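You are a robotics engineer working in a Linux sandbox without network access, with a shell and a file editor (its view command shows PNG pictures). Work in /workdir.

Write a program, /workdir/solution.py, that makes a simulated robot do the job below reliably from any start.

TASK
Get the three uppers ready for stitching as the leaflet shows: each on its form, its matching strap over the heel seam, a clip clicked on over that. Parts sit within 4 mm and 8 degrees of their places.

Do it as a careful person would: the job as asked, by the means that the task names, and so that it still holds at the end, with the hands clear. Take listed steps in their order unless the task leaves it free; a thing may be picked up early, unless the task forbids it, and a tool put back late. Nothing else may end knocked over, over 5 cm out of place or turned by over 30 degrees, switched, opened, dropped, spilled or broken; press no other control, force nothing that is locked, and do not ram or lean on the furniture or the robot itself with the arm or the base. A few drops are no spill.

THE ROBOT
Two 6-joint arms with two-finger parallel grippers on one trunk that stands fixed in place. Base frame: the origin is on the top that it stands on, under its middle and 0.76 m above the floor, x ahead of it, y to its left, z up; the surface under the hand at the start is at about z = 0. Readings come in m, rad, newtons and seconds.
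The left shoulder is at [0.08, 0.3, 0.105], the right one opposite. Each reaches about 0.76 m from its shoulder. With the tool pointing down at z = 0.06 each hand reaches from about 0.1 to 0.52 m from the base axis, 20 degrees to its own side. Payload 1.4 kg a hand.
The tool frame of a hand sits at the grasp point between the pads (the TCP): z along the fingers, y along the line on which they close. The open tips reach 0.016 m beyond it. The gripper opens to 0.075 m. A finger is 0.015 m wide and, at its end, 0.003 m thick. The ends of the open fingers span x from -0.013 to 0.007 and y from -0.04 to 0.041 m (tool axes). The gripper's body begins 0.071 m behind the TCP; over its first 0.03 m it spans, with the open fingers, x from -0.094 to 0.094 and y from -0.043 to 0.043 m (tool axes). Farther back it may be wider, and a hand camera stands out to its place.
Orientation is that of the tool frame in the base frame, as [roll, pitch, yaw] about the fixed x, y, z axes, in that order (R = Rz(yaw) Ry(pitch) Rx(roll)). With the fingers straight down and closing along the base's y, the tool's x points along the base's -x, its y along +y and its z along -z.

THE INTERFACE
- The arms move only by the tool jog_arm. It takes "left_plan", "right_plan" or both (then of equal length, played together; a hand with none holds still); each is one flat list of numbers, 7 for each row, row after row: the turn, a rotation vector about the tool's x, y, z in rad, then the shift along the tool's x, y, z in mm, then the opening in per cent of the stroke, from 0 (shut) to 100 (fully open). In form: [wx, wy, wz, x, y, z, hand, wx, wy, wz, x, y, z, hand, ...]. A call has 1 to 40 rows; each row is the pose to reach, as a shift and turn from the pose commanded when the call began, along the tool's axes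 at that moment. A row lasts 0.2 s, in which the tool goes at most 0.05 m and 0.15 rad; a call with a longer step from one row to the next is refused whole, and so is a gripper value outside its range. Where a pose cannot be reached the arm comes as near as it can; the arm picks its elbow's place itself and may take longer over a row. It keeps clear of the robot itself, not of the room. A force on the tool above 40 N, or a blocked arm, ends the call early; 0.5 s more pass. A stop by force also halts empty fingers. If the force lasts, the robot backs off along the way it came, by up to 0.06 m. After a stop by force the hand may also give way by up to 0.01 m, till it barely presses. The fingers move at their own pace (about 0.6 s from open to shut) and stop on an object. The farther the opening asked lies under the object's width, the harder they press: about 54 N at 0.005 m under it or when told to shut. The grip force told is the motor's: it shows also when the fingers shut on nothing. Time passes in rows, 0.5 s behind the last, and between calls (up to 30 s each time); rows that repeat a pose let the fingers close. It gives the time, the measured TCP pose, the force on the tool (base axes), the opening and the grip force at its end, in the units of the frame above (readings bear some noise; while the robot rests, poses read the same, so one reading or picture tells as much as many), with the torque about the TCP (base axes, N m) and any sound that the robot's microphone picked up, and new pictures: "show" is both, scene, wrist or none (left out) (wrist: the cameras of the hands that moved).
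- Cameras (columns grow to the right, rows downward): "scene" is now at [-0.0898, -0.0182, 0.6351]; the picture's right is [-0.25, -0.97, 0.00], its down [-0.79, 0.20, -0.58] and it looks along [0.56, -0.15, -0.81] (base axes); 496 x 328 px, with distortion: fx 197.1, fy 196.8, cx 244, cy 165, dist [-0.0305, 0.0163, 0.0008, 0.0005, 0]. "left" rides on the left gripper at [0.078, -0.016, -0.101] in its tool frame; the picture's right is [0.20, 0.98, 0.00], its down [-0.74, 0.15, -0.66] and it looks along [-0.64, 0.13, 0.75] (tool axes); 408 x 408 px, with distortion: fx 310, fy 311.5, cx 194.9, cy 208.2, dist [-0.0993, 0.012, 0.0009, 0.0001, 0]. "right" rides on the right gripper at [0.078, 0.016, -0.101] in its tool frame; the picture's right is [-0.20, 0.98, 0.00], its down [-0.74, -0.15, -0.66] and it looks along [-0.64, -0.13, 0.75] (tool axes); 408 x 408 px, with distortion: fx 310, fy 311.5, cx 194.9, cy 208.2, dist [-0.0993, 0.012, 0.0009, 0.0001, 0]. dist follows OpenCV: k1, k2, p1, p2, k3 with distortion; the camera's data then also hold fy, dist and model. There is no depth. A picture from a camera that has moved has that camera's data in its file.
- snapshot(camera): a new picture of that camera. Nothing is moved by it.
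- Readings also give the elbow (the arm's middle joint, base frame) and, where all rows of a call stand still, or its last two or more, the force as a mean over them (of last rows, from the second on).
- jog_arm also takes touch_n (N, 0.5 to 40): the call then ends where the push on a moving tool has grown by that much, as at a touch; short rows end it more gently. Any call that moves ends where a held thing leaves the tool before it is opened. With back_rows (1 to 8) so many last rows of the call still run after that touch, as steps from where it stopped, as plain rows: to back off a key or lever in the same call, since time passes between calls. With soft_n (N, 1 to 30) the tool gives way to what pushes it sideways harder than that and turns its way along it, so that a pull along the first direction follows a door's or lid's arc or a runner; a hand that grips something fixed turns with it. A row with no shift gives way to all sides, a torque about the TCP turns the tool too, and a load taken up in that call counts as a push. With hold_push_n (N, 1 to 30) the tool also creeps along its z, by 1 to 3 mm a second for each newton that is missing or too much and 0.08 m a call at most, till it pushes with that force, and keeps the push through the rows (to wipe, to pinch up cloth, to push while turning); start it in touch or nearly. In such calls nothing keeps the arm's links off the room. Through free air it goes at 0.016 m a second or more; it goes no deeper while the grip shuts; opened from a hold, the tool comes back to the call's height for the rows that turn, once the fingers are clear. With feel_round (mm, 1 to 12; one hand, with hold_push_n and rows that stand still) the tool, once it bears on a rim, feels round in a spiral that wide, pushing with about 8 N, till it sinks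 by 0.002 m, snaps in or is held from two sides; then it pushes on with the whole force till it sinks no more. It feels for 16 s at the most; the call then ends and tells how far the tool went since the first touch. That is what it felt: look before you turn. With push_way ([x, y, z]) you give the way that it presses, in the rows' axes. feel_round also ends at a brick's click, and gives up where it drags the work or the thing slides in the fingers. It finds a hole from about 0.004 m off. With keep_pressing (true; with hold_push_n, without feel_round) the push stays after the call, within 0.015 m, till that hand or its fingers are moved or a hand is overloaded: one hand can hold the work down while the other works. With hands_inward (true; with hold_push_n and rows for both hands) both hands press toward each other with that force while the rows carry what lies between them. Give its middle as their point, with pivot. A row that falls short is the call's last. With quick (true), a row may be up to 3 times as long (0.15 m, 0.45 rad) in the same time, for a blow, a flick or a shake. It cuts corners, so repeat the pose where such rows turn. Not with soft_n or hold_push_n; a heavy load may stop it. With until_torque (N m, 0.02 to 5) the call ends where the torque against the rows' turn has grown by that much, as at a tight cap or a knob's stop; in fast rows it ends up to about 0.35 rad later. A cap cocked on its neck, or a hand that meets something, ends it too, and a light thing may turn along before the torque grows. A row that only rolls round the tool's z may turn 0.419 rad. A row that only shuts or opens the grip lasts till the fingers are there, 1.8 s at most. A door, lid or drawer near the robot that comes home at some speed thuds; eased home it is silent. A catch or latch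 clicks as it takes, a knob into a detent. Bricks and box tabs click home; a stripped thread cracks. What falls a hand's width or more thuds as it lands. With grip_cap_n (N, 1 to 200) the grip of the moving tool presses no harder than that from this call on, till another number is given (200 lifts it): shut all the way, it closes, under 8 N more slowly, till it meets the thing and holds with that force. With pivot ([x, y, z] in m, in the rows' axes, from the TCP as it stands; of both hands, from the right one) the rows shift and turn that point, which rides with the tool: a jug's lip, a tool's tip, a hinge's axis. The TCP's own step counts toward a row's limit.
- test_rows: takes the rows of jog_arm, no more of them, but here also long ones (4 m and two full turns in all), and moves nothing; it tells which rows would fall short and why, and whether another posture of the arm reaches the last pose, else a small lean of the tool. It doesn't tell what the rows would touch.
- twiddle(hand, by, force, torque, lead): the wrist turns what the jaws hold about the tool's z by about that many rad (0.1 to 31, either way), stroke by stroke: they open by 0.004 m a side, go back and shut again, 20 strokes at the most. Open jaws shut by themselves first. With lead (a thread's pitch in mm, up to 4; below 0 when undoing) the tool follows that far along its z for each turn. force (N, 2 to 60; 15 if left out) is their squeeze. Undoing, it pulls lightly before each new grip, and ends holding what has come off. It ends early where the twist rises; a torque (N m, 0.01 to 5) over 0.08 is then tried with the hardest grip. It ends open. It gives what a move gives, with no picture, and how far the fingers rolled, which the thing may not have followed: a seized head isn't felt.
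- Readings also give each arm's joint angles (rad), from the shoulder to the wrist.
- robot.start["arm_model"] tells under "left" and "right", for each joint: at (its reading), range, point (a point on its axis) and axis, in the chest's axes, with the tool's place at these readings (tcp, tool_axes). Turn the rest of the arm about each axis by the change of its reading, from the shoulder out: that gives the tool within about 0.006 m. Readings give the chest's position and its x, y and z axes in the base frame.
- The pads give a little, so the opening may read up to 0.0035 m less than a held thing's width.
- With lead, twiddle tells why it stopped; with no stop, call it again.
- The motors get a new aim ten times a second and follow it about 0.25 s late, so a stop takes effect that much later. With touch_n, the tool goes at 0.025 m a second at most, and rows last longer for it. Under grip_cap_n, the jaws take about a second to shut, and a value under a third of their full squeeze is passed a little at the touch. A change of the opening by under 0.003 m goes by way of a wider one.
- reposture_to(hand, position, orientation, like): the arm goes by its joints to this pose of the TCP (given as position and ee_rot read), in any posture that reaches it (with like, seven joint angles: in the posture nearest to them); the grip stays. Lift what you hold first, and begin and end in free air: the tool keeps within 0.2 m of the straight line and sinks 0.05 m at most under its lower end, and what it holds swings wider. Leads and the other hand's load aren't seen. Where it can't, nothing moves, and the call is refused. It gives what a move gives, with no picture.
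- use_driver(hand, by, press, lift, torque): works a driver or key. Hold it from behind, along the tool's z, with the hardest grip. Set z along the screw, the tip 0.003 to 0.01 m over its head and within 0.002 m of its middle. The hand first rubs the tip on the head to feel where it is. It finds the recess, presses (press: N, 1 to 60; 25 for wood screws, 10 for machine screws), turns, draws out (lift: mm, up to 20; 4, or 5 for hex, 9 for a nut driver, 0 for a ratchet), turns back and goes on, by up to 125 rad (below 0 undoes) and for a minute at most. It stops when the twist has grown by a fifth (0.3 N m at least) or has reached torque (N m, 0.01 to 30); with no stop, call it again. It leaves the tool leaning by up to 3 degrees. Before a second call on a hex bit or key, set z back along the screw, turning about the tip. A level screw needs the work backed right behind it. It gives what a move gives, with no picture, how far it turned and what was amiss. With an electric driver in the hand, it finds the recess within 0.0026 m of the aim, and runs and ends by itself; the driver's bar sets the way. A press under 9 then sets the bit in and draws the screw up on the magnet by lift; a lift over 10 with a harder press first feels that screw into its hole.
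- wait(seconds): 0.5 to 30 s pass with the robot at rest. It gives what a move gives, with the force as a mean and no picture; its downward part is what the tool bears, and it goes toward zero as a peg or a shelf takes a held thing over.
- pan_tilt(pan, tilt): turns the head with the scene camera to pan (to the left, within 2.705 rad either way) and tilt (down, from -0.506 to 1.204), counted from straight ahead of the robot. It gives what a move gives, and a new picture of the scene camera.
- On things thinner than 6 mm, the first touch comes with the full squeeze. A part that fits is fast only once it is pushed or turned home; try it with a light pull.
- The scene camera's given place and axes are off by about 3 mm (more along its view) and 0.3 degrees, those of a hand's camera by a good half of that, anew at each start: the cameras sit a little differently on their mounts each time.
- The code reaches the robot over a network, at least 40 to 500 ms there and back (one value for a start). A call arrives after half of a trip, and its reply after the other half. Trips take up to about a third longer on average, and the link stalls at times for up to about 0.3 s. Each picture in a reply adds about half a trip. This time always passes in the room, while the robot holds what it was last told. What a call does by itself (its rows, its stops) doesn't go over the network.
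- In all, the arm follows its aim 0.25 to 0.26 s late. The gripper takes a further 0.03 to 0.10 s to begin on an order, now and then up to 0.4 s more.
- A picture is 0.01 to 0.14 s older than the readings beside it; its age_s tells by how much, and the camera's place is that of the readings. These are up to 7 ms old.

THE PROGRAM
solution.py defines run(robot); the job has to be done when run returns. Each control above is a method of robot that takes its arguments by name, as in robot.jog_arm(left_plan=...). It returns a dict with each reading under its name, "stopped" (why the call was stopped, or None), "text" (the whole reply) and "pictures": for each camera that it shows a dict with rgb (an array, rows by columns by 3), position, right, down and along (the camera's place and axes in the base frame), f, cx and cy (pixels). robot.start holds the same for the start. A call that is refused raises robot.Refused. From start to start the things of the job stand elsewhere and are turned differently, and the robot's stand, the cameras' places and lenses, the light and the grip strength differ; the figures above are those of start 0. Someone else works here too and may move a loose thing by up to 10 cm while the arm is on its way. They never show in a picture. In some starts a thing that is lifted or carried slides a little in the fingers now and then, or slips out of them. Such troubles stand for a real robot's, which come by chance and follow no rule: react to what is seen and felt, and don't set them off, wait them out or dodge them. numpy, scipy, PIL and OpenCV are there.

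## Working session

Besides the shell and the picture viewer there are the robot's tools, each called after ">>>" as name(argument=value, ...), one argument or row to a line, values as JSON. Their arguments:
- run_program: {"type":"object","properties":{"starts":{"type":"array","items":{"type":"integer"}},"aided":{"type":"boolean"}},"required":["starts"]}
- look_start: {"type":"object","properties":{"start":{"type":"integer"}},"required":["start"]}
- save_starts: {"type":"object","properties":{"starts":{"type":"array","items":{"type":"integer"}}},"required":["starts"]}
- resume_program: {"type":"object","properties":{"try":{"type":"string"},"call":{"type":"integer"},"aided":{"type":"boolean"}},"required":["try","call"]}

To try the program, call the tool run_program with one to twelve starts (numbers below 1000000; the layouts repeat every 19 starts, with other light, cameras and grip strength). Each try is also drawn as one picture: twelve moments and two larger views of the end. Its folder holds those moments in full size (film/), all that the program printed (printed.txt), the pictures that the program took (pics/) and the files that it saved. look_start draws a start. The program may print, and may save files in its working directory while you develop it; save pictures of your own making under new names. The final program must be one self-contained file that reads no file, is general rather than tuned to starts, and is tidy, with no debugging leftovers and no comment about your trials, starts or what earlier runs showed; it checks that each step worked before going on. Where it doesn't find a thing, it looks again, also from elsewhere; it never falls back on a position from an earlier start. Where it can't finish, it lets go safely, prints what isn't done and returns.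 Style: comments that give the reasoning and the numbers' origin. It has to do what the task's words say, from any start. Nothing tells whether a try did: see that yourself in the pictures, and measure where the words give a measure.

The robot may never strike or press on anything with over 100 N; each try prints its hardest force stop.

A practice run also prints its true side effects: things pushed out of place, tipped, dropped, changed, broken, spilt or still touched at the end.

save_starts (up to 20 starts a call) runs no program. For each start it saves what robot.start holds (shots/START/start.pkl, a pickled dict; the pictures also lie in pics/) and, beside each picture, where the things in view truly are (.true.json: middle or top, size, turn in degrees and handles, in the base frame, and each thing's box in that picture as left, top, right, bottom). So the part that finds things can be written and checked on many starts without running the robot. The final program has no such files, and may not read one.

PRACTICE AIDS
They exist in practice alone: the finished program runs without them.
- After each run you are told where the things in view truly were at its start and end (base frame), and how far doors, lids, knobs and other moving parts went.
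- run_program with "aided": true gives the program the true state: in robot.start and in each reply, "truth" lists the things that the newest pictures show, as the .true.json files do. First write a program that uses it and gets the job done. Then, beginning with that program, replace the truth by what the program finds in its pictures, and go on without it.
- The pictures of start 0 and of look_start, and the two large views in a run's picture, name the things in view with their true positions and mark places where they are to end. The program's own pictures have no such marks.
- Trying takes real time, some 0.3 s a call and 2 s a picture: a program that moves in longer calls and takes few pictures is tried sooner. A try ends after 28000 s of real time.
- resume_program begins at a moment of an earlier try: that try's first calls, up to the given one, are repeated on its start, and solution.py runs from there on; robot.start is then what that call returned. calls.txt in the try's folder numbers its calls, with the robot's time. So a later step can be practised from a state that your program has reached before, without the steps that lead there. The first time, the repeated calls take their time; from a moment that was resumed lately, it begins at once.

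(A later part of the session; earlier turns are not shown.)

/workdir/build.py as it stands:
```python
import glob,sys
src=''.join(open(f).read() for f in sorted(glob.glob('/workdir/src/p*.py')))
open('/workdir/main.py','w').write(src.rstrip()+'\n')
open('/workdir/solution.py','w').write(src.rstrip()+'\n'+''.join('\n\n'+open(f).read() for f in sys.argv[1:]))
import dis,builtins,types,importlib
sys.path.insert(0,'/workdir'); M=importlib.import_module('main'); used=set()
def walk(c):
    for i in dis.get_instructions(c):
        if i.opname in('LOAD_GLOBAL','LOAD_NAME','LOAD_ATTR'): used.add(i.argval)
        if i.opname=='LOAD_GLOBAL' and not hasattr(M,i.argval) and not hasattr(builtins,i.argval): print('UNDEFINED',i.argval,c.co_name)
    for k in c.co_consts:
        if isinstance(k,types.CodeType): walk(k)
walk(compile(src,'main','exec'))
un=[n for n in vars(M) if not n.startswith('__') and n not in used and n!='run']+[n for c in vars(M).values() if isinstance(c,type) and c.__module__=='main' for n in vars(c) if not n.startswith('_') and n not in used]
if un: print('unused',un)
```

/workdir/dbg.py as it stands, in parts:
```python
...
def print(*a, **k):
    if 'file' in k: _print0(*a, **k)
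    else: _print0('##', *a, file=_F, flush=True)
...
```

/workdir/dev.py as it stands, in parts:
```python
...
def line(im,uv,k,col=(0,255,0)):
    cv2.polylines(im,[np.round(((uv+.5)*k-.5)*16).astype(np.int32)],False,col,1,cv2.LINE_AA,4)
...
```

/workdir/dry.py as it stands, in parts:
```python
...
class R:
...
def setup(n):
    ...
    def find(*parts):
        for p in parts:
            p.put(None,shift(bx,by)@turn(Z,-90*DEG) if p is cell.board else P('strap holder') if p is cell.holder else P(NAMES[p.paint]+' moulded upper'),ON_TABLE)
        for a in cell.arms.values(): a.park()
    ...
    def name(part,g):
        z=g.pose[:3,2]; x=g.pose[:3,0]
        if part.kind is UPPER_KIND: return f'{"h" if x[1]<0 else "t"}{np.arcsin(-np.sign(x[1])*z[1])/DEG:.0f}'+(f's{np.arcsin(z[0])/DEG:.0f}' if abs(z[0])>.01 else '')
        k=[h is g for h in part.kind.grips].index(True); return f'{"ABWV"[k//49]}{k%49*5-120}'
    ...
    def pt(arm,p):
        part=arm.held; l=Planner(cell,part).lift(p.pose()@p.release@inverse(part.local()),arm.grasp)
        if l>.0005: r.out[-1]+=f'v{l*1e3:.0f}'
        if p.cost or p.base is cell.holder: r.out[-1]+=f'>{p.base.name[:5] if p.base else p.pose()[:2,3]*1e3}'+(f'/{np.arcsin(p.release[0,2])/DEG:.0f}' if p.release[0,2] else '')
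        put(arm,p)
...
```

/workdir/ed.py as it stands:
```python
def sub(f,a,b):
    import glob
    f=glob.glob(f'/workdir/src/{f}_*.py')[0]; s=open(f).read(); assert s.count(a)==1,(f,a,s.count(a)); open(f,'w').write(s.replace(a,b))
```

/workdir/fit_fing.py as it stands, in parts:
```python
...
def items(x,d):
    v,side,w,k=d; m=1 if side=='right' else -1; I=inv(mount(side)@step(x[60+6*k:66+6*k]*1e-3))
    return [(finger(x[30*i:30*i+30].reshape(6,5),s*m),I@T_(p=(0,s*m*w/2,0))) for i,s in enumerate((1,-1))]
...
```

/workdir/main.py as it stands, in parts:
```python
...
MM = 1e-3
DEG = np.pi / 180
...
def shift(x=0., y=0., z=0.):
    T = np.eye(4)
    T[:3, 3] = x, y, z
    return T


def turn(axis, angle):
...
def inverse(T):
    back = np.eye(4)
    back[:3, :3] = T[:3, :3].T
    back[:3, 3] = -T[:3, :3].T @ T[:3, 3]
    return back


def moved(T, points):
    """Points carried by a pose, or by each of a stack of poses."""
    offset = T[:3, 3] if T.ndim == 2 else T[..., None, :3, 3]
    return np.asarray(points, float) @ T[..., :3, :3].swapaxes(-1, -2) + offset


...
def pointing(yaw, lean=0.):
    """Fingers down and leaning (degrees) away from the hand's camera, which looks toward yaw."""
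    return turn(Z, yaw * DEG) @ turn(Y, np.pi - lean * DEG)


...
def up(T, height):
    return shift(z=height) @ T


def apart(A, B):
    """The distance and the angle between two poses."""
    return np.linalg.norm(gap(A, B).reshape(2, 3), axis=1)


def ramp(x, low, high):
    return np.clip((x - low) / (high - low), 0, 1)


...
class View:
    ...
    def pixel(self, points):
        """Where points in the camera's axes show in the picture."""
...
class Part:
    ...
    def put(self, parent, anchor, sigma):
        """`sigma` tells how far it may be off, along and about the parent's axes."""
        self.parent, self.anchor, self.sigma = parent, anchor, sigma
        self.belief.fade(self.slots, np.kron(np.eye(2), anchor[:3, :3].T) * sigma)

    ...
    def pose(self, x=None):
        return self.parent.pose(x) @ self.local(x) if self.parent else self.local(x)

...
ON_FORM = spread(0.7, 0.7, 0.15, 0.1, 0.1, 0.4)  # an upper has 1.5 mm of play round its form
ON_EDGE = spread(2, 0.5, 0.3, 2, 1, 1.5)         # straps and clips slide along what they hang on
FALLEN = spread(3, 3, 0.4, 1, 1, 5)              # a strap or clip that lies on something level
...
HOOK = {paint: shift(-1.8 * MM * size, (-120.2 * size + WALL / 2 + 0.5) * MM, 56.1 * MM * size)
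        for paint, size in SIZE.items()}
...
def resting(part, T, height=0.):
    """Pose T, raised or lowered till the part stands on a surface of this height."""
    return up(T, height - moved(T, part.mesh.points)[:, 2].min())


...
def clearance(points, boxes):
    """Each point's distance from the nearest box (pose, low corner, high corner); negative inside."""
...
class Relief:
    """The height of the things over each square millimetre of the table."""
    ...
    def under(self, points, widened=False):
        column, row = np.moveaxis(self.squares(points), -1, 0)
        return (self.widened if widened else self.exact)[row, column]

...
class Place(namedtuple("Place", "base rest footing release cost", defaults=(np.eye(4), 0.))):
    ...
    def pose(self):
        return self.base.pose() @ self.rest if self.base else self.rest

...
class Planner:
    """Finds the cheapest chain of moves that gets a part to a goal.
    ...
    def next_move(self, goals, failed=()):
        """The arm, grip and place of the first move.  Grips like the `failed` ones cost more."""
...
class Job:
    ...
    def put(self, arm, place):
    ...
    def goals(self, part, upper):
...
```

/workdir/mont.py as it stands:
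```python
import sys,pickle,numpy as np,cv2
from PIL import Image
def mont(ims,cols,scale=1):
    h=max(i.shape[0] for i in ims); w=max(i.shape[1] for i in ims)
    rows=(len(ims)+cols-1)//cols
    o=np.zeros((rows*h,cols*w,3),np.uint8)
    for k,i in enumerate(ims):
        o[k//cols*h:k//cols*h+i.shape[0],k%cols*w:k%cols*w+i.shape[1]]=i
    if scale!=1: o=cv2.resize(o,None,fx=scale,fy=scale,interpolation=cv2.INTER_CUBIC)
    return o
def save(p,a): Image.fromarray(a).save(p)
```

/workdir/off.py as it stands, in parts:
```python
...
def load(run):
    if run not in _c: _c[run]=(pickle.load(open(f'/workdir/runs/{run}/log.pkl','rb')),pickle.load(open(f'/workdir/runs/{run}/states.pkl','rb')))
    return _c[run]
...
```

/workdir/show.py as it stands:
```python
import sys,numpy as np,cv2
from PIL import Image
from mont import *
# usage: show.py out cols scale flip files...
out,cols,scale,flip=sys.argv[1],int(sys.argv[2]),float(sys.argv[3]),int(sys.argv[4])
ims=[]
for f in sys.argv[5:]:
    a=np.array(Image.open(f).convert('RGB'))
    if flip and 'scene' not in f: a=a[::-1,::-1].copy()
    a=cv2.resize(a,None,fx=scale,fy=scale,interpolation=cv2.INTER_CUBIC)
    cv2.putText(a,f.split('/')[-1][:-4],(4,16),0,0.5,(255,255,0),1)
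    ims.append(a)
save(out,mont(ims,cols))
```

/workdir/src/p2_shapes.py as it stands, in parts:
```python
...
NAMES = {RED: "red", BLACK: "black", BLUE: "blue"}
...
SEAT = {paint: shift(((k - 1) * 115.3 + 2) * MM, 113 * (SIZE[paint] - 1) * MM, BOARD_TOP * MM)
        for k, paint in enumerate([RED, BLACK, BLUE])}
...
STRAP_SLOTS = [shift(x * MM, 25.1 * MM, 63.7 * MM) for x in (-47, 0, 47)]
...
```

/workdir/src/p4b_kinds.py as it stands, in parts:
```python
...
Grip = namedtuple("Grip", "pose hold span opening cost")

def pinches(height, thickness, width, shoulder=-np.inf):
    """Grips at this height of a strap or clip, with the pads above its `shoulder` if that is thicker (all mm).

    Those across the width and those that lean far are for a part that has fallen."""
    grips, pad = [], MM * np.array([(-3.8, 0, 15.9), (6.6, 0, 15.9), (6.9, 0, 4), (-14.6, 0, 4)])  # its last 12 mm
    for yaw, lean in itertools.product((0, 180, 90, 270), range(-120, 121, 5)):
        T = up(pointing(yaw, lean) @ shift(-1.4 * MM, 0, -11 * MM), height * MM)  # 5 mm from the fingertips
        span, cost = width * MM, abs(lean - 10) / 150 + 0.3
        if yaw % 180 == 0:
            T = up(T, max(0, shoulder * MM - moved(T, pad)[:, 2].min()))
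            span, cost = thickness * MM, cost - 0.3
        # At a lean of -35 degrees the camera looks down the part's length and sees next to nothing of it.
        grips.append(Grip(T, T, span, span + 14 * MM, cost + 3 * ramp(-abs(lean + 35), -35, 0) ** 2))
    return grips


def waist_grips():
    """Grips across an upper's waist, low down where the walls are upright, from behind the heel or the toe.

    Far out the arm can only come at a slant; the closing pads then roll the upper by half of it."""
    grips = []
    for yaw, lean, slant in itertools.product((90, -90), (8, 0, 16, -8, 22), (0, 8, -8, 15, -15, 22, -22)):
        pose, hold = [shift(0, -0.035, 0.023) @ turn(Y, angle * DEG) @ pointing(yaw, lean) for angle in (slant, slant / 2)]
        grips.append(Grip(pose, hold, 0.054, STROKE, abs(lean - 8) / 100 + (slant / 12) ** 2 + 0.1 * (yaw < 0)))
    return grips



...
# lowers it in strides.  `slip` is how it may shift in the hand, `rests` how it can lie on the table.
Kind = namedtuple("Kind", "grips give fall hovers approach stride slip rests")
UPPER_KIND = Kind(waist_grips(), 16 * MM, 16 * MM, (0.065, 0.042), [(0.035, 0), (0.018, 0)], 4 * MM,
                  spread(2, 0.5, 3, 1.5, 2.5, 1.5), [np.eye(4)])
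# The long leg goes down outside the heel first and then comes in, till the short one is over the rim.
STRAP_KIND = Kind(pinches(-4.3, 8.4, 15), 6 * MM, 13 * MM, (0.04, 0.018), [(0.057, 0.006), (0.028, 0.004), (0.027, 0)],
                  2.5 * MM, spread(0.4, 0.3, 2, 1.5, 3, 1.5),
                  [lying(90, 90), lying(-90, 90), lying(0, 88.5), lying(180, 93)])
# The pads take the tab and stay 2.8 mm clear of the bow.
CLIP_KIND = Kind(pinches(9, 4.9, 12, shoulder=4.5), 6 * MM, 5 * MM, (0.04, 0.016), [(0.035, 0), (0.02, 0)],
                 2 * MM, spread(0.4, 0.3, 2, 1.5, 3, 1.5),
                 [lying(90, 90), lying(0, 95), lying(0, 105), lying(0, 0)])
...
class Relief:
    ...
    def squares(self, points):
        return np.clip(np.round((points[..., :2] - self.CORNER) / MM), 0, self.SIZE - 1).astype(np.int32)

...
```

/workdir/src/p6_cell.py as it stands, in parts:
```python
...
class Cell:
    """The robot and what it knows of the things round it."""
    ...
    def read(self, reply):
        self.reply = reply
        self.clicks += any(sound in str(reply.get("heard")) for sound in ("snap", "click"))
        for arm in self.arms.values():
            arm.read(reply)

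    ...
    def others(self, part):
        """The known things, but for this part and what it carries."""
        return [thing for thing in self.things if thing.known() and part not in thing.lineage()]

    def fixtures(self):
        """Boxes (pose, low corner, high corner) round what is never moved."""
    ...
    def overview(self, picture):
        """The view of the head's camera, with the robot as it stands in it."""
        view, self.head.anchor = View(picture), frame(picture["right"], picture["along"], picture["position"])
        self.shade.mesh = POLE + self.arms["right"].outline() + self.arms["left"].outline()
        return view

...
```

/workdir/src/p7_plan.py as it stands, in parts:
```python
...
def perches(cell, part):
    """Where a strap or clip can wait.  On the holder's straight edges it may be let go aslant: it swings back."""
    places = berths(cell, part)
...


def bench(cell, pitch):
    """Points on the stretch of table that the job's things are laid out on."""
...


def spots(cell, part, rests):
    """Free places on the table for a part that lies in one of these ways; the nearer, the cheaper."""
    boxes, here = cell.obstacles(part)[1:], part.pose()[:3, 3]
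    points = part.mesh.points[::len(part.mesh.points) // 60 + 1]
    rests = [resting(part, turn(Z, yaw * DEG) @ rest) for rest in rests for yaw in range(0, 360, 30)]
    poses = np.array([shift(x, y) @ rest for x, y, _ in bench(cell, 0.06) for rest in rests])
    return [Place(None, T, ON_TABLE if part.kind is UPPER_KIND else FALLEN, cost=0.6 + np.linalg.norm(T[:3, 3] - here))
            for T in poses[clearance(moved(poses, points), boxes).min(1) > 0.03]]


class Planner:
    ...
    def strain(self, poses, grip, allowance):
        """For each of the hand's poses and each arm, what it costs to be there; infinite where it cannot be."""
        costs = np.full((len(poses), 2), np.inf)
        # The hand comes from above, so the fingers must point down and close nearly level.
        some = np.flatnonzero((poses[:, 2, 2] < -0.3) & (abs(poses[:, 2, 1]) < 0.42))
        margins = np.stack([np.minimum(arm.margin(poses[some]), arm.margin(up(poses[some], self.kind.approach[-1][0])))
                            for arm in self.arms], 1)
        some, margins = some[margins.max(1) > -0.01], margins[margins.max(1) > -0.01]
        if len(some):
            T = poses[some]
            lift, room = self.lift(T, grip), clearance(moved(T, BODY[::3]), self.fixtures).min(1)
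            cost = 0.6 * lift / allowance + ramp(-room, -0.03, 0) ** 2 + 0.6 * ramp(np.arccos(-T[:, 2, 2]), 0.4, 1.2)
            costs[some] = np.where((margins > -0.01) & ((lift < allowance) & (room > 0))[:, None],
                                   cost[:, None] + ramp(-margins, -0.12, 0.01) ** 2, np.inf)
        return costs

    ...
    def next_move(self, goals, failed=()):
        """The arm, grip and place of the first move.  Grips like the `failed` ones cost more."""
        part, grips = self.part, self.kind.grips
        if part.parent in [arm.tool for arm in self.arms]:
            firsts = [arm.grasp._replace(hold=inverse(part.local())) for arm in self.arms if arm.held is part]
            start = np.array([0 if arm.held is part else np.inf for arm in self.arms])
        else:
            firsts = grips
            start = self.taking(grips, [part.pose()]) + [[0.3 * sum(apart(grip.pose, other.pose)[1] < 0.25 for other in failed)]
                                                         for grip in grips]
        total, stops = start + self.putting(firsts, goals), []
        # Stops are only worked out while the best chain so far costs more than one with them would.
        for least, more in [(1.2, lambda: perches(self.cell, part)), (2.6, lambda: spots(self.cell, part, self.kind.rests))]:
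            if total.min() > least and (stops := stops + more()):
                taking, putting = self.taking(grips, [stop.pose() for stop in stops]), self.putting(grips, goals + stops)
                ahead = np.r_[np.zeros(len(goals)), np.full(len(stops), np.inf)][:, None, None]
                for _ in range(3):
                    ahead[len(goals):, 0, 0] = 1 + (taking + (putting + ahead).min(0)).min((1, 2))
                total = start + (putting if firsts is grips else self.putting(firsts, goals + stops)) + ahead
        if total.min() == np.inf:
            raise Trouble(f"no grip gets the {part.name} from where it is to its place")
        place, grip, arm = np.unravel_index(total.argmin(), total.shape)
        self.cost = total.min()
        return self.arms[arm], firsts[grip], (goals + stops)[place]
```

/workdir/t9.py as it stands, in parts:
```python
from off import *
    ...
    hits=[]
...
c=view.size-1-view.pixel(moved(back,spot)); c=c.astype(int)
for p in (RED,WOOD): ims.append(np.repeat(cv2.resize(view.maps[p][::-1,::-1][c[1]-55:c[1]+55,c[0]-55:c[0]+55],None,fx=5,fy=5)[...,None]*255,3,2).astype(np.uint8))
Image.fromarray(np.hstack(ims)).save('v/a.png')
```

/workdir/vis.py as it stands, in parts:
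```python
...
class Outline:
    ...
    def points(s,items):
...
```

View /workdir/v/a.png

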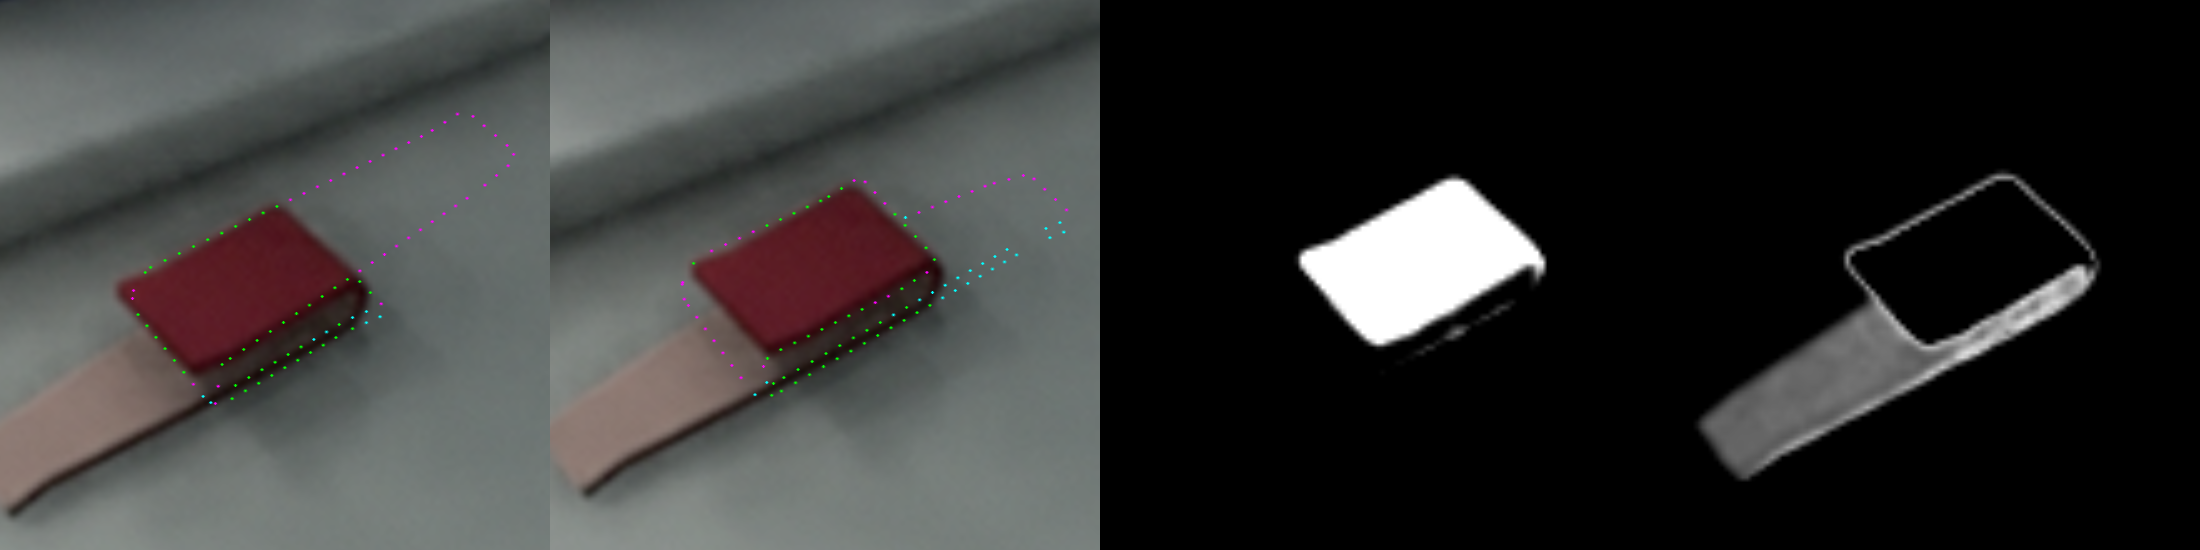

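```bash
cd /workdir; python3 - <<'EOF'
from ed import sub
sub('p2','''# Paints.  UNSURE may look like wood or black: the holder's mirroring plate, and the tan, shaded
# inside of an upper.  PLAIN is any other colour.
YELLOW, RED, BLUE, BLACK, WOOD, FINGER, UNSURE, PLAIN = range(8)''','''# Paints.  TAN is a strap's inner face.  UNSURE may look like wood or black: the holder's mirroring
# plate, and the shaded inside of an upper.  PLAIN is any other colour.
YELLOW, RED, BLUE, BLACK, WOOD, TAN, FINGER, UNSURE, PLAIN = range(9)''')
sub('p2','= WOOD  # its inner face is tan','= TAN  # the third side of each band')
sub('p3','''                              dark * (1 - warm)])''','''                              ramp(r - g, 0.07, 0.18) * (1 - red) * (1 - yellow), dark * (1 - warm)])''')
sub('p3','''        sure = wide & wider & ((other != UNSURE) | (key < BLACK))''','''        sure = wide & wider & (~np.isin(other, (TAN, UNSURE)) | (key < BLACK))''')
sub('p3','''and black beside something unsure may or
        # may not show a border''','''and black or wood beside something tan or
        # unsure may not show a border''')
EOF
python3 build.py dbg.py; sed -i 's/(RED,WOOD)/(RED,TAN)/' t9.py; python3 t9.py
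cat > reach.py <<'EOF'
"""Planner statistics for fallen parts."""
from dry import *
from collections import Counter
rng=np.random.default_rng(int(sys.argv[1]))
for n in map(int,sys.argv[2:]):
    r,job,cell=setup(n); cell.find(cell.board,cell.holder,*cell.uppers.values())
    for p,u in cell.uppers.items(): u.put(cell.board,SEAT[p],ON_FORM)
    for k,p in enumerate([BLACK,BLUE,RED]): cell.straps[p].put(cell.holder,STRAP_SLOTS[k],ON_EDGE)
    for kind in 'SC':
        if kind=='C':
            for p,u in cell.uppers.items(): cell.straps[p].put(u,HOOK[p],ON_EDGE)
        for ri in ((0,2,3) if kind=='S' else (0,1)):
            paint=[RED,BLACK,BLUE][rng.integers(3)]; part=cell.straps[paint] if kind=='S' else cell.clips[0]; keep=(part.parent,part.anchor,part.sigma)
            rel=Relief(cell.others(part))
            while True:
                a,b=cell.holder.pose()[:3,3],(cell.uppers[paint].pose()@HOOK[paint])[:3,3]; c=a+(b-a)*rng.random()+rng.normal(0,.04,3)
                T=shift(*c[:2])@turn(Z,rng.random()*6.28)@part.kind.rests[ri]; pts=moved(T,part.mesh.points); h=rel.under(pts)
                if np.ptp(h)<.001 and h.max()<.03 and clearance(pts+[0,0,.02],cell.fixtures()[2:]).min()>0: break
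            part.put(None,resting(part,T,h.max()),FALLEN); out=[]; t=time.time(); goals=job.goals(part,cell.uppers[paint]); p0=part.pose()[:3,3]*1e3
            for _ in range(5):
                pl=Planner(cell,part)
                try: arm,g,p=pl.next_move(goals)
                except Trouble: out.append('NONE'); break
                k=[h is g for h in part.kind.grips].index(True)
                out.append(f'{"ABWV"[k//49]}{k%49*5-120}{"L"*(arm.side=="left")}>'+(p.base.name[:5] if p.base else 'table')+(f'/{np.arcsin(p.release[0,2])/DEG:.0f}' if p.release[0,2] else '')+f'({pl.cost:.1f})')
                if any(p is q for q in goals): break
                part.put(p.base,p.rest,p.footing)
            print(n,kind,ri,NAMES[paint],p0,*out,f'{time.time()-t:.0f}s',flush=True); part.put(*keep)
EOF
export OMP_NUM_THREADS=1; python3 reach.py 1 0 3 7 > v/r1.txt & python3 reach.py 2 15 17 5; wait; cat v/r1.txt
```

```text
unused ['poses', 'shifts']
96 0.47 49 117 119 [ -1.3 100.    0.2] [ 270.9 -433.4    6. ] [63.]
96 0.45 48 118 120 [ -1.3 100.    0.4] [ 271.1 -434.2    6. ] [62.]
96 0.25 84 47 86 [  0.2 -99.9  -5. ] [ 252.8 -434.8    4.2] [12.]
96 0.22 85 38 78 [ -0.2 -99.9  -4.9] [ 253.3 -435.7    4.2] [10.]
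192 0.52 99 117 119 [-2.9 99.9 -2.6] [ 270.6 -432.9    3.9] [67.]
192 0.5 96 114 118 [-3.8 99.9 -0.7] [ 270.6 -433.8    4.4] [66.]
192 0.35 170 29 67 [  4.8 -99.2  11.9] [ 252.7 -436.4    5.7] [23.]
192 0.32 142 114 119 [-4.1 99.9 -0.1] [ 270.3 -434.3    4.4] [64.]
15 S 0 blue [ 142. -557.   19.] NONE 18s
15 S 2 red [ 194. -122.   19.] V55>holde(3.1) B10>red u(0.0) 19s
15 S 3 black [ 228. -300.   16.] NONE 18s
15 C 0 black [ 222. -310.   18.] NONE 28s
15 C 1 blue [ 192. -357.   19.] NONE 25s
17 S 0 black [ 141. -330.   20.] NONE 15s
17 S 2 red [ 224. -309.   18.] NONE 15s
17 S 3 red [ 223. -293.   16.] NONE 15s
17 C 0 red [ 106. -159.    7.] B90>table(5.4) A-70>holde/-48(2.2) A0>red u(0.1) 25s
17 C 1 blue [ 154. -537.   18.] NONE 22s
5 S 0 red [ 210. -135.   19.] NONE 16s
5 S 2 blue [ 254. -458.    6.] W-85>table(5.5) V50>holde(2.9) B15>blue (0.1) 32s
5 S 3 black [ 128. -424.    4.] W105>table(7.1) W55>holde(3.2) A10>black(0.0) 30s
5 C 0 black [ 138. -568.   18.] NONE 21s
5 C 1 black [ 283. -299.   18.] NONE 23s
0 S 0 black [ 215. -563.   19.] NONE 16s
0 S 2 black [ 159. -387.    6.] NONE 16s
0 S 3 red [ 189. -462.    4.] W95>table(4.9) W55>red u(2.1) 18s
0 C 0 black [ 203. -263.   19.] B90>holde/-48(2.5) B10>black(0.0) 2s
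0 C 1 blue [ 212. -466.    6.] V100>table(5.4) V55>holde(2.5) B10>blue (0.0) 27s
3 S 0 blue [ 183. -382.   19.] NONE 15s
3 S 2 black [ 147. -297.   18.] NONE 15s
3 S 3 blue [ 189. -498.   15.] NONE 15s
3 C 0 red [ 181. -502.   18.] NONE 21s
3 C 1 red [ 145. -351.   19.] NONE 22s
7 S 0 black [ 180. -302.   20.] NONE 17s
7 S 2 blue [ 207. -443.   19.] V80>table(5.6) V55>holde(3.1) B0>blue (0.2) 32s
7 S 3 red [ 218. -347.   16.] W110>table(6.0) W55>red u(2.1) 17s
7 C 0 blue [ 206. -401.   19.] B80>holde/-48(2.2) B10>blue (0.0) 2s
7 C 1 blue [ 251. -563.    6.] V70>blue (2.4) 2s
```

View /workdir/v/a.png

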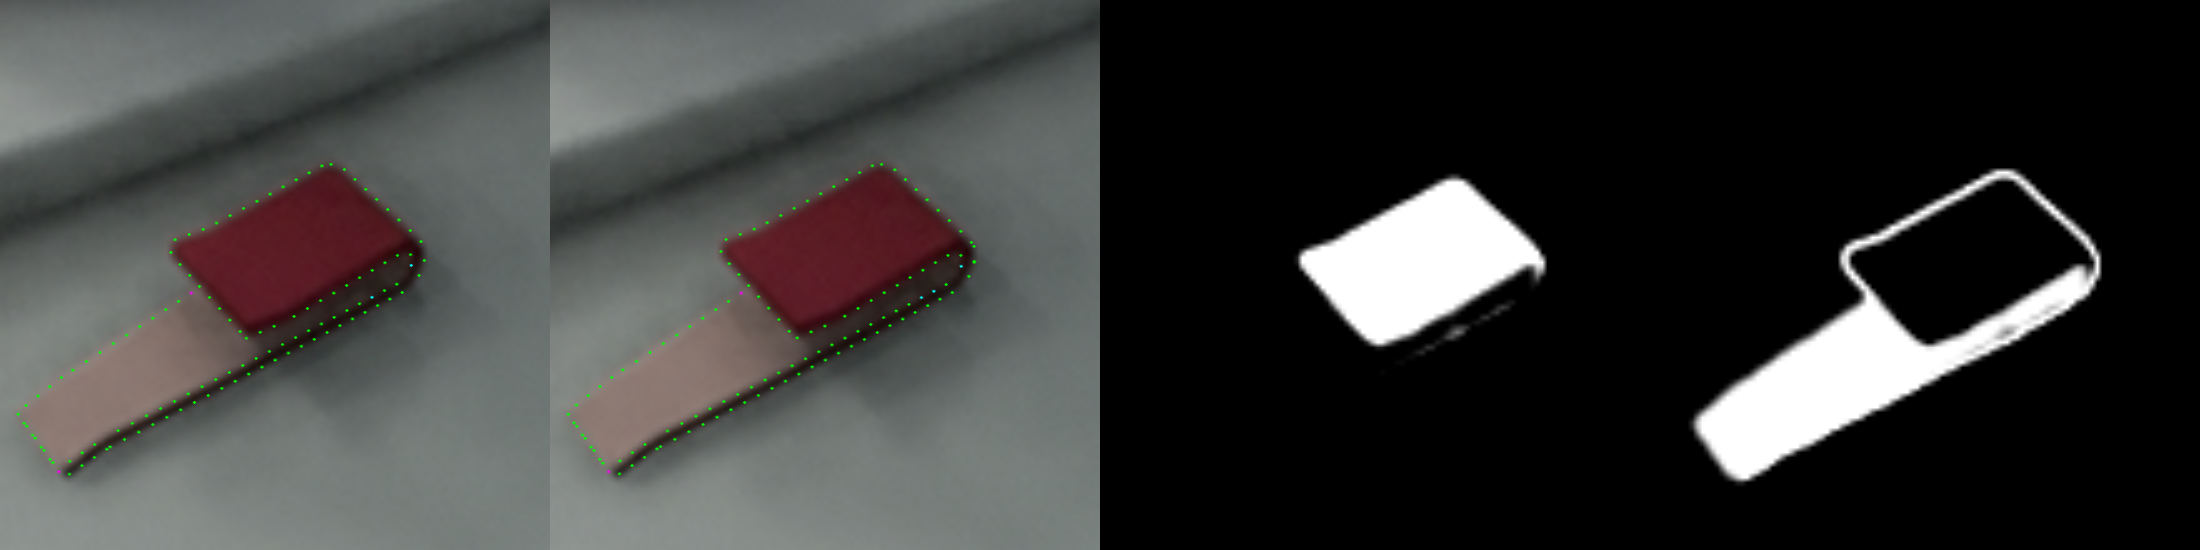

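```bash
cd /workdir; cat > t10.py <<'EOF'
from off import *
import glob
ims=[]
for n,side in ((12,'left'),(12,'right'),(7,'left')):
    st=pickle.load(open(f'shots/{n}/start.pkl','rb')); cell=Cell(types.SimpleNamespace(start=st)); v=cell.overview(st['pictures']['scene']); arm=cell.arms[side]
    T=inverse(cell.head.pose())@arm.tool.pose(); k=6
    im=cv2.resize((255*(v.rgb/255)**0.5).astype(np.uint8),None,fx=k,fy=k,interpolation=cv2.INTER_CUBIC)
    for (x,y,z),col in ((((-60,14),(-62,62),(-75,-55)),(255,0,0)),(((-94,94),(-43,43),(-120,-71)),(0,255,0))):
        P=np.array(list(itertools.product(x,y,z)))*MM; u=(v.pixel(moved(T,P))+.5)*k
        for a in range(8):
            for b in (1,2,4):
                if a^b>a: cv2.line(im,tuple(u[a].astype(int)),tuple(u[a^b].astype(int)),col,1)
    c=(v.pixel(moved(T,[0,0,-.07]))*k).astype(int); ims.append(im[c[1]-270:c[1]+270,c[0]-270:c[0]+270])
Image.fromarray(np.hstack(ims)).save('v/a.png')
EOF
python3 t10.py; ls runs/016_start0/film | head -20
```

```text
00_0s.png
01_33s.png
02_64s.png
03_95s.png
04_125s.png
05_158s.png
06_202s.png
07_253s.png
08_316s.png
09_415s.png
10_525s.png
11_626s.png
```

View /workdir/v/a.png

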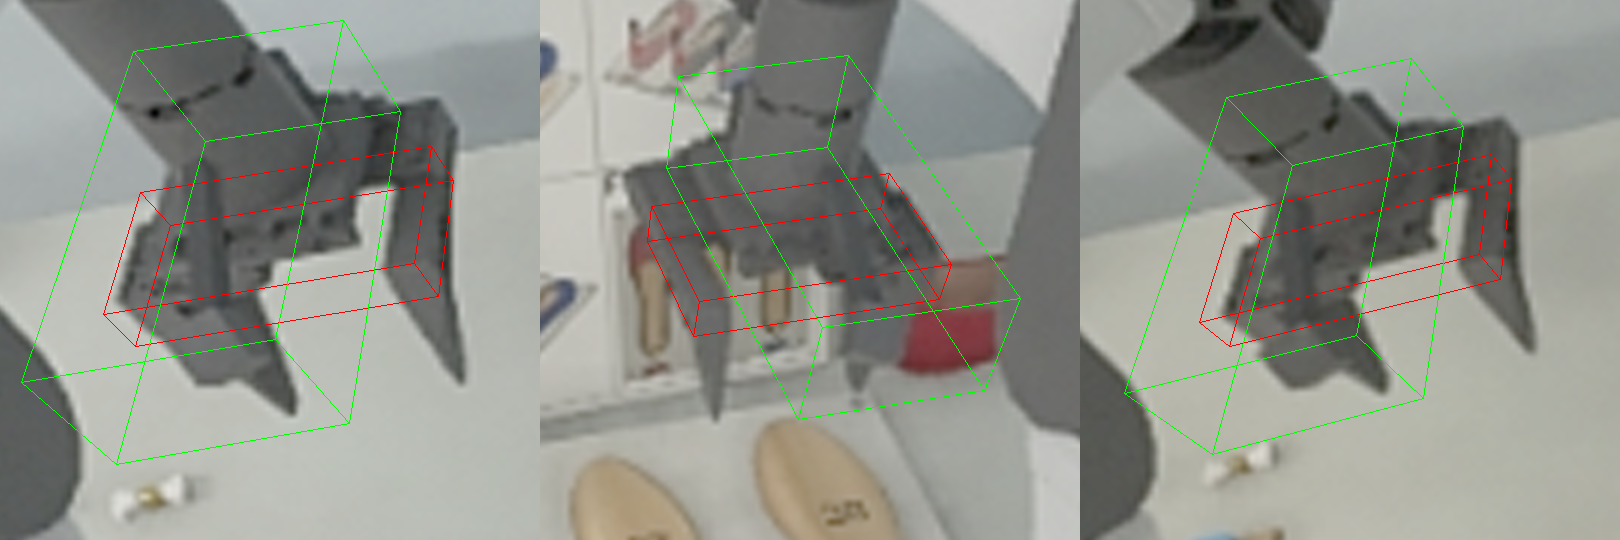

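View /workdir/runs/016_start0/film.png

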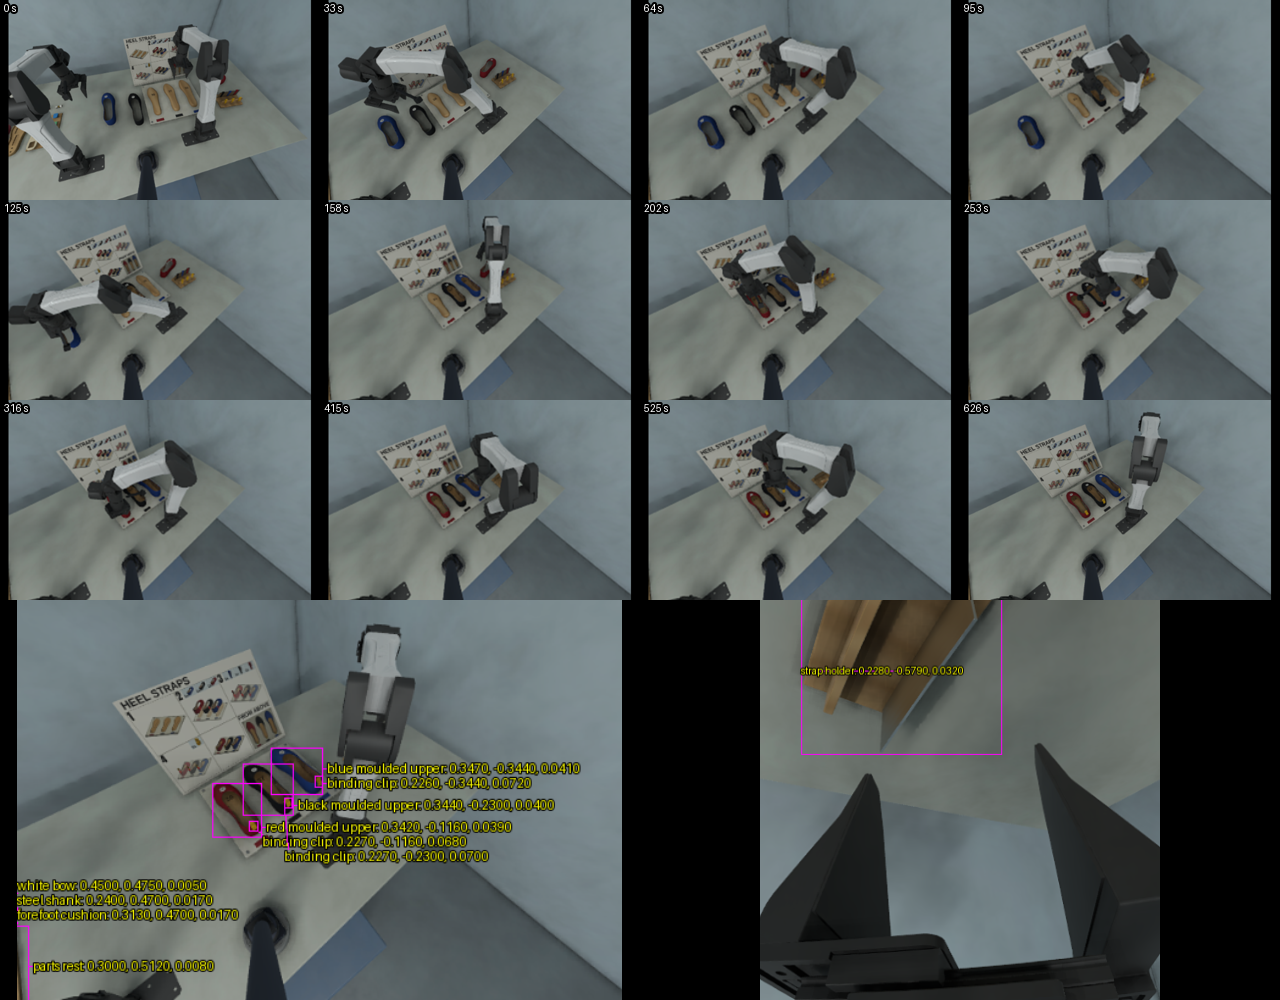

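```bash
cd /workdir; python3 - <<'EOF'
from ed import sub
s=open('src/p4b_kinds.py').read()
a=s.index('def pinches'); b=s.index('def waist_grips')
s=s[:a]+'''def pinch(height, thickness, width, yaw, lean):
    """A grip at this height of a strap or clip (mm), with the pads 5 mm from their tips."""
    T = up(pointing(yaw, lean) @ shift(-1.4 * MM, 0, -11 * MM), height * MM)
    span = (width if yaw % 180 else thickness) * MM
    # At a lean of -35 degrees the camera looks down the part's length and sees next to nothing of it.
    return Grip(T, T, span, span + 14 * MM,
                abs(lean - 10) / 150 + 0.3 * (yaw % 180 > 0) + 3 * ramp(-abs(lean + 35), -35, 0) ** 2)


def top_pinches(section, shoulder=-np.inf):
    """Grips near the top, with the pads above a thicker `shoulder` (mm).

    Those across the width and those that lean far get a fallen part upright again."""
    grips, pad = [], MM * np.array([(-3.8, 0, 15.9), (6.6, 0, 15.9), (6.9, 0, 4), (-14.6, 0, 4)])  # its last 12 mm
    for yaw, lean in itertools.product((0, 180, 90, 270), [*range(-60, 61, 5), -70, 70, -80, 80, -95, 95]):
        grip = pinch(*section, yaw, lean)
        T = up(grip.pose, 0 if yaw % 180 else max(0, shoulder * MM - moved(grip.pose, pad)[:, 2].min()))
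        grips.append(grip._replace(pose=T, hold=T))
    return grips


def rough_pinches(*sections):
    """Grips that get a fallen part out of a corner: narrow, or askew, so that the closing pads turn it."""
    grips = []
    for section, yaw, lean, twist, slant in itertools.product(
            sections, (0, 180, 90, 270), (60, 75, 90, 105, 120, -60, -75, -90, -105, -120), (0, 17, -17, 34, -34), (0, 20, -20)):
        if not (slant and yaw % 180):  # lying flat, it is too low for a slanted hand
            grip, pivot = pinch(*section, yaw, lean), shift(1.4 * MM, 0, 11 * MM)
            grips.append(grip._replace(pose=grip.pose @ pivot @ turn(Z, twist * DEG) @ turn(X, slant * DEG) @ inverse(pivot),
                                       opening=grip.span + (7 + abs(twist) / 3.4 + abs(slant) / 5) * MM,
                                       cost=grip.cost + 0.3 + (abs(twist) + abs(slant)) / 60))
    return grips


'''+s[b:]
s=s.replace('pinches(-4.3, 8.4, 15), 6 * MM, 13 * MM, (0.04, 0.018), [(0.057, 0.006), (0.028, 0.004), (0.027, 0)],\n                  2.5 * MM,','top_pinches((-4.3, 8.4, 15)), rough_pinches((-4.3, 8.4, 15), (-15, 8.6, 14)), 6 * MM, 13 * MM,\n                  (0.04, 0.018), [(0.057, 0.006), (0.028, 0.004), (0.027, 0)], 2.5 * MM,')
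s=s.replace('pinches(9, 4.9, 12, shoulder=4.5), 6 * MM, 5 * MM, (0.04, 0.016), [(0.035, 0), (0.02, 0)],\n                 2 * MM,','top_pinches((9, 4.9, 12), shoulder=4.5), rough_pinches((10, 4.9, 12), (-4, 13.2, 13)), 6 * MM, 5 * MM,\n                 (0.04, 0.016), [(0.035, 0), (0.02, 0)], 2 * MM,')
s=s.replace('Kind(waist_grips(), ','Kind(waist_grips(), [], ').replace('"grips give fall','"grips rough give fall')
open('src/p4b_kinds.py','w').write(s)
s=open('src/p7_plan.py').read()
a=s.index('        else:\n            firsts = grips'); b=s.index('        if total.min() == np.inf')
s=s[:a]+'''        else:
            firsts = grips + ([] if part.parent else self.kind.rough)
            start = self.taking(firsts, [part.pose()])[0]
            firsts, start = zip(*[(grip, costs + 0.3 * sum(apart(grip.pose, other.pose)[1] < 0.25 for other in failed))
                                  for grip, costs in zip(firsts, start) if costs.min() < np.inf] or [(grips[0], start[0])])
        total, stops = start + self.putting(firsts, goals), []
        upright = part.pose()[2, :3]  # no grip turns a part over on the table
        rests = [rest for rest in self.kind.rests if rest[2, :3] @ upright > 0.5]
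        # Stops are only worked out while the best chain so far costs more than one with them would.
        for least, more in [(1.2, lambda: perches(self.cell, part)), (2.6, lambda: spots(self.cell, part, rests))]:
            if total.min() > least and (stops := stops + more()):
                taking, putting = self.taking(grips, [stop.pose() for stop in stops]), self.putting(grips, goals + stops)
                ahead = np.r_[np.zeros(len(goals)), np.full(len(stops), np.inf)][:, None, None]
                for _ in range(3):
                    ahead[len(goals):, 0, 0] = 1 + (taking + (putting + ahead).min(0)).min((1, 2))
                best = np.argsort(ahead.ravel())[:150]
                total = np.full((len(ahead), len(firsts), 2), np.inf)
                total[best] = start + self.putting(firsts, [(goals + stops)[k] for k in best]) + ahead[best]
'''+s[b:]
s=s.replace('''        margins = np.stack([np.minimum(''','''        if not len(some):
            return costs
        margins = np.stack([np.minimum(''')
s=s.replace('''for x, y, _ in bench(cell, 0.06) for rest in rests])''','''for x, y, _ in bench(cell, 0.06) for rest in rests]).reshape(-1, 4, 4)''')
open('src/p7_plan.py','w').write(s)
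EOF
python3 build.py dbg.py
cat > pickmap.py <<'EOF'
from dry import *
from multiprocessing import Pool
n=int(sys.argv[1]); r,job,cell=setup(n); cell.find(cell.board,cell.holder,*cell.uppers.values())
for p,u in cell.uppers.items(): u.put(cell.board,SEAT[p],ON_FORM)
for k,p in enumerate([BLACK,BLUE,RED]): cell.straps[p].put(cell.holder,STRAP_SLOTS[k],ON_EDGE)
part=cell.straps[RED] if sys.argv[2]=='S' else cell.clips[0]; pl=Planner(cell,part); rel=pl.relief; rng=np.random.default_rng(0); Ts=[]
while len(Ts)<3000:
    c=rng.random(2)*[.33,.6]+[.07,-.65]; ri=rng.integers(4 if sys.argv[2]=='S' else 3)
    T=shift(*c)@turn(Z,rng.random()*6.28)@part.kind.rests[ri]@shift(*-part.mesh.points.mean(0)); pts=moved(T,part.mesh.points); h=rel.under(pts)
    if np.ptp(h)<.004 and h.max()<.03 and clearance(pts+[0,0,.01],cell.fixtures()[2:]).min()>0: Ts.append(resting(part,T,h.max()))
a=pl.taking(part.kind.grips,Ts).min((1,2)); b=pl.taking(part.kind.rough,Ts).min((1,2))
im=np.repeat((255-np.clip(rel.exact*2500,0,200)).astype(np.uint8)[...,None],3,2); im=cv2.resize(im,None,fx=2,fy=2,interpolation=0)
for T,x,y in zip(Ts,a,b):
    q=rel.squares(moved(T,[(0,0,part.mesh.points[:,2].max()),(0,0,part.mesh.points[:,2].min()*.3)]))*2
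    cv2.line(im,tuple(q[0]),tuple(q[1]),(0,160,0) if x<9 else (0,0,255) if y<9 else (255,0,0),2)
print((a<9).mean(),(np.minimum(a,b)<9).mean())
from PIL import Image; Image.fromarray(im[660:2000,480:1260].transpose(1,0,2)[::-1,::-1]).save(f'v/pm{sys.argv[2]}.png')
EOF
export OMP_NUM_THREADS=1; time (python3 pickmap.py 15 S & python3 pickmap.py 15 C; wait); python3 show.py v/a.png 1 1 0 v/pmS.png v/pmC.png
```

```text
unused ['poses', 'shifts']
0.6486666666666666 0.8923333333333333
0.7313333333333333 0.898
real	1m9.235s
user	1m57.284s
sys	0m9.595s
```

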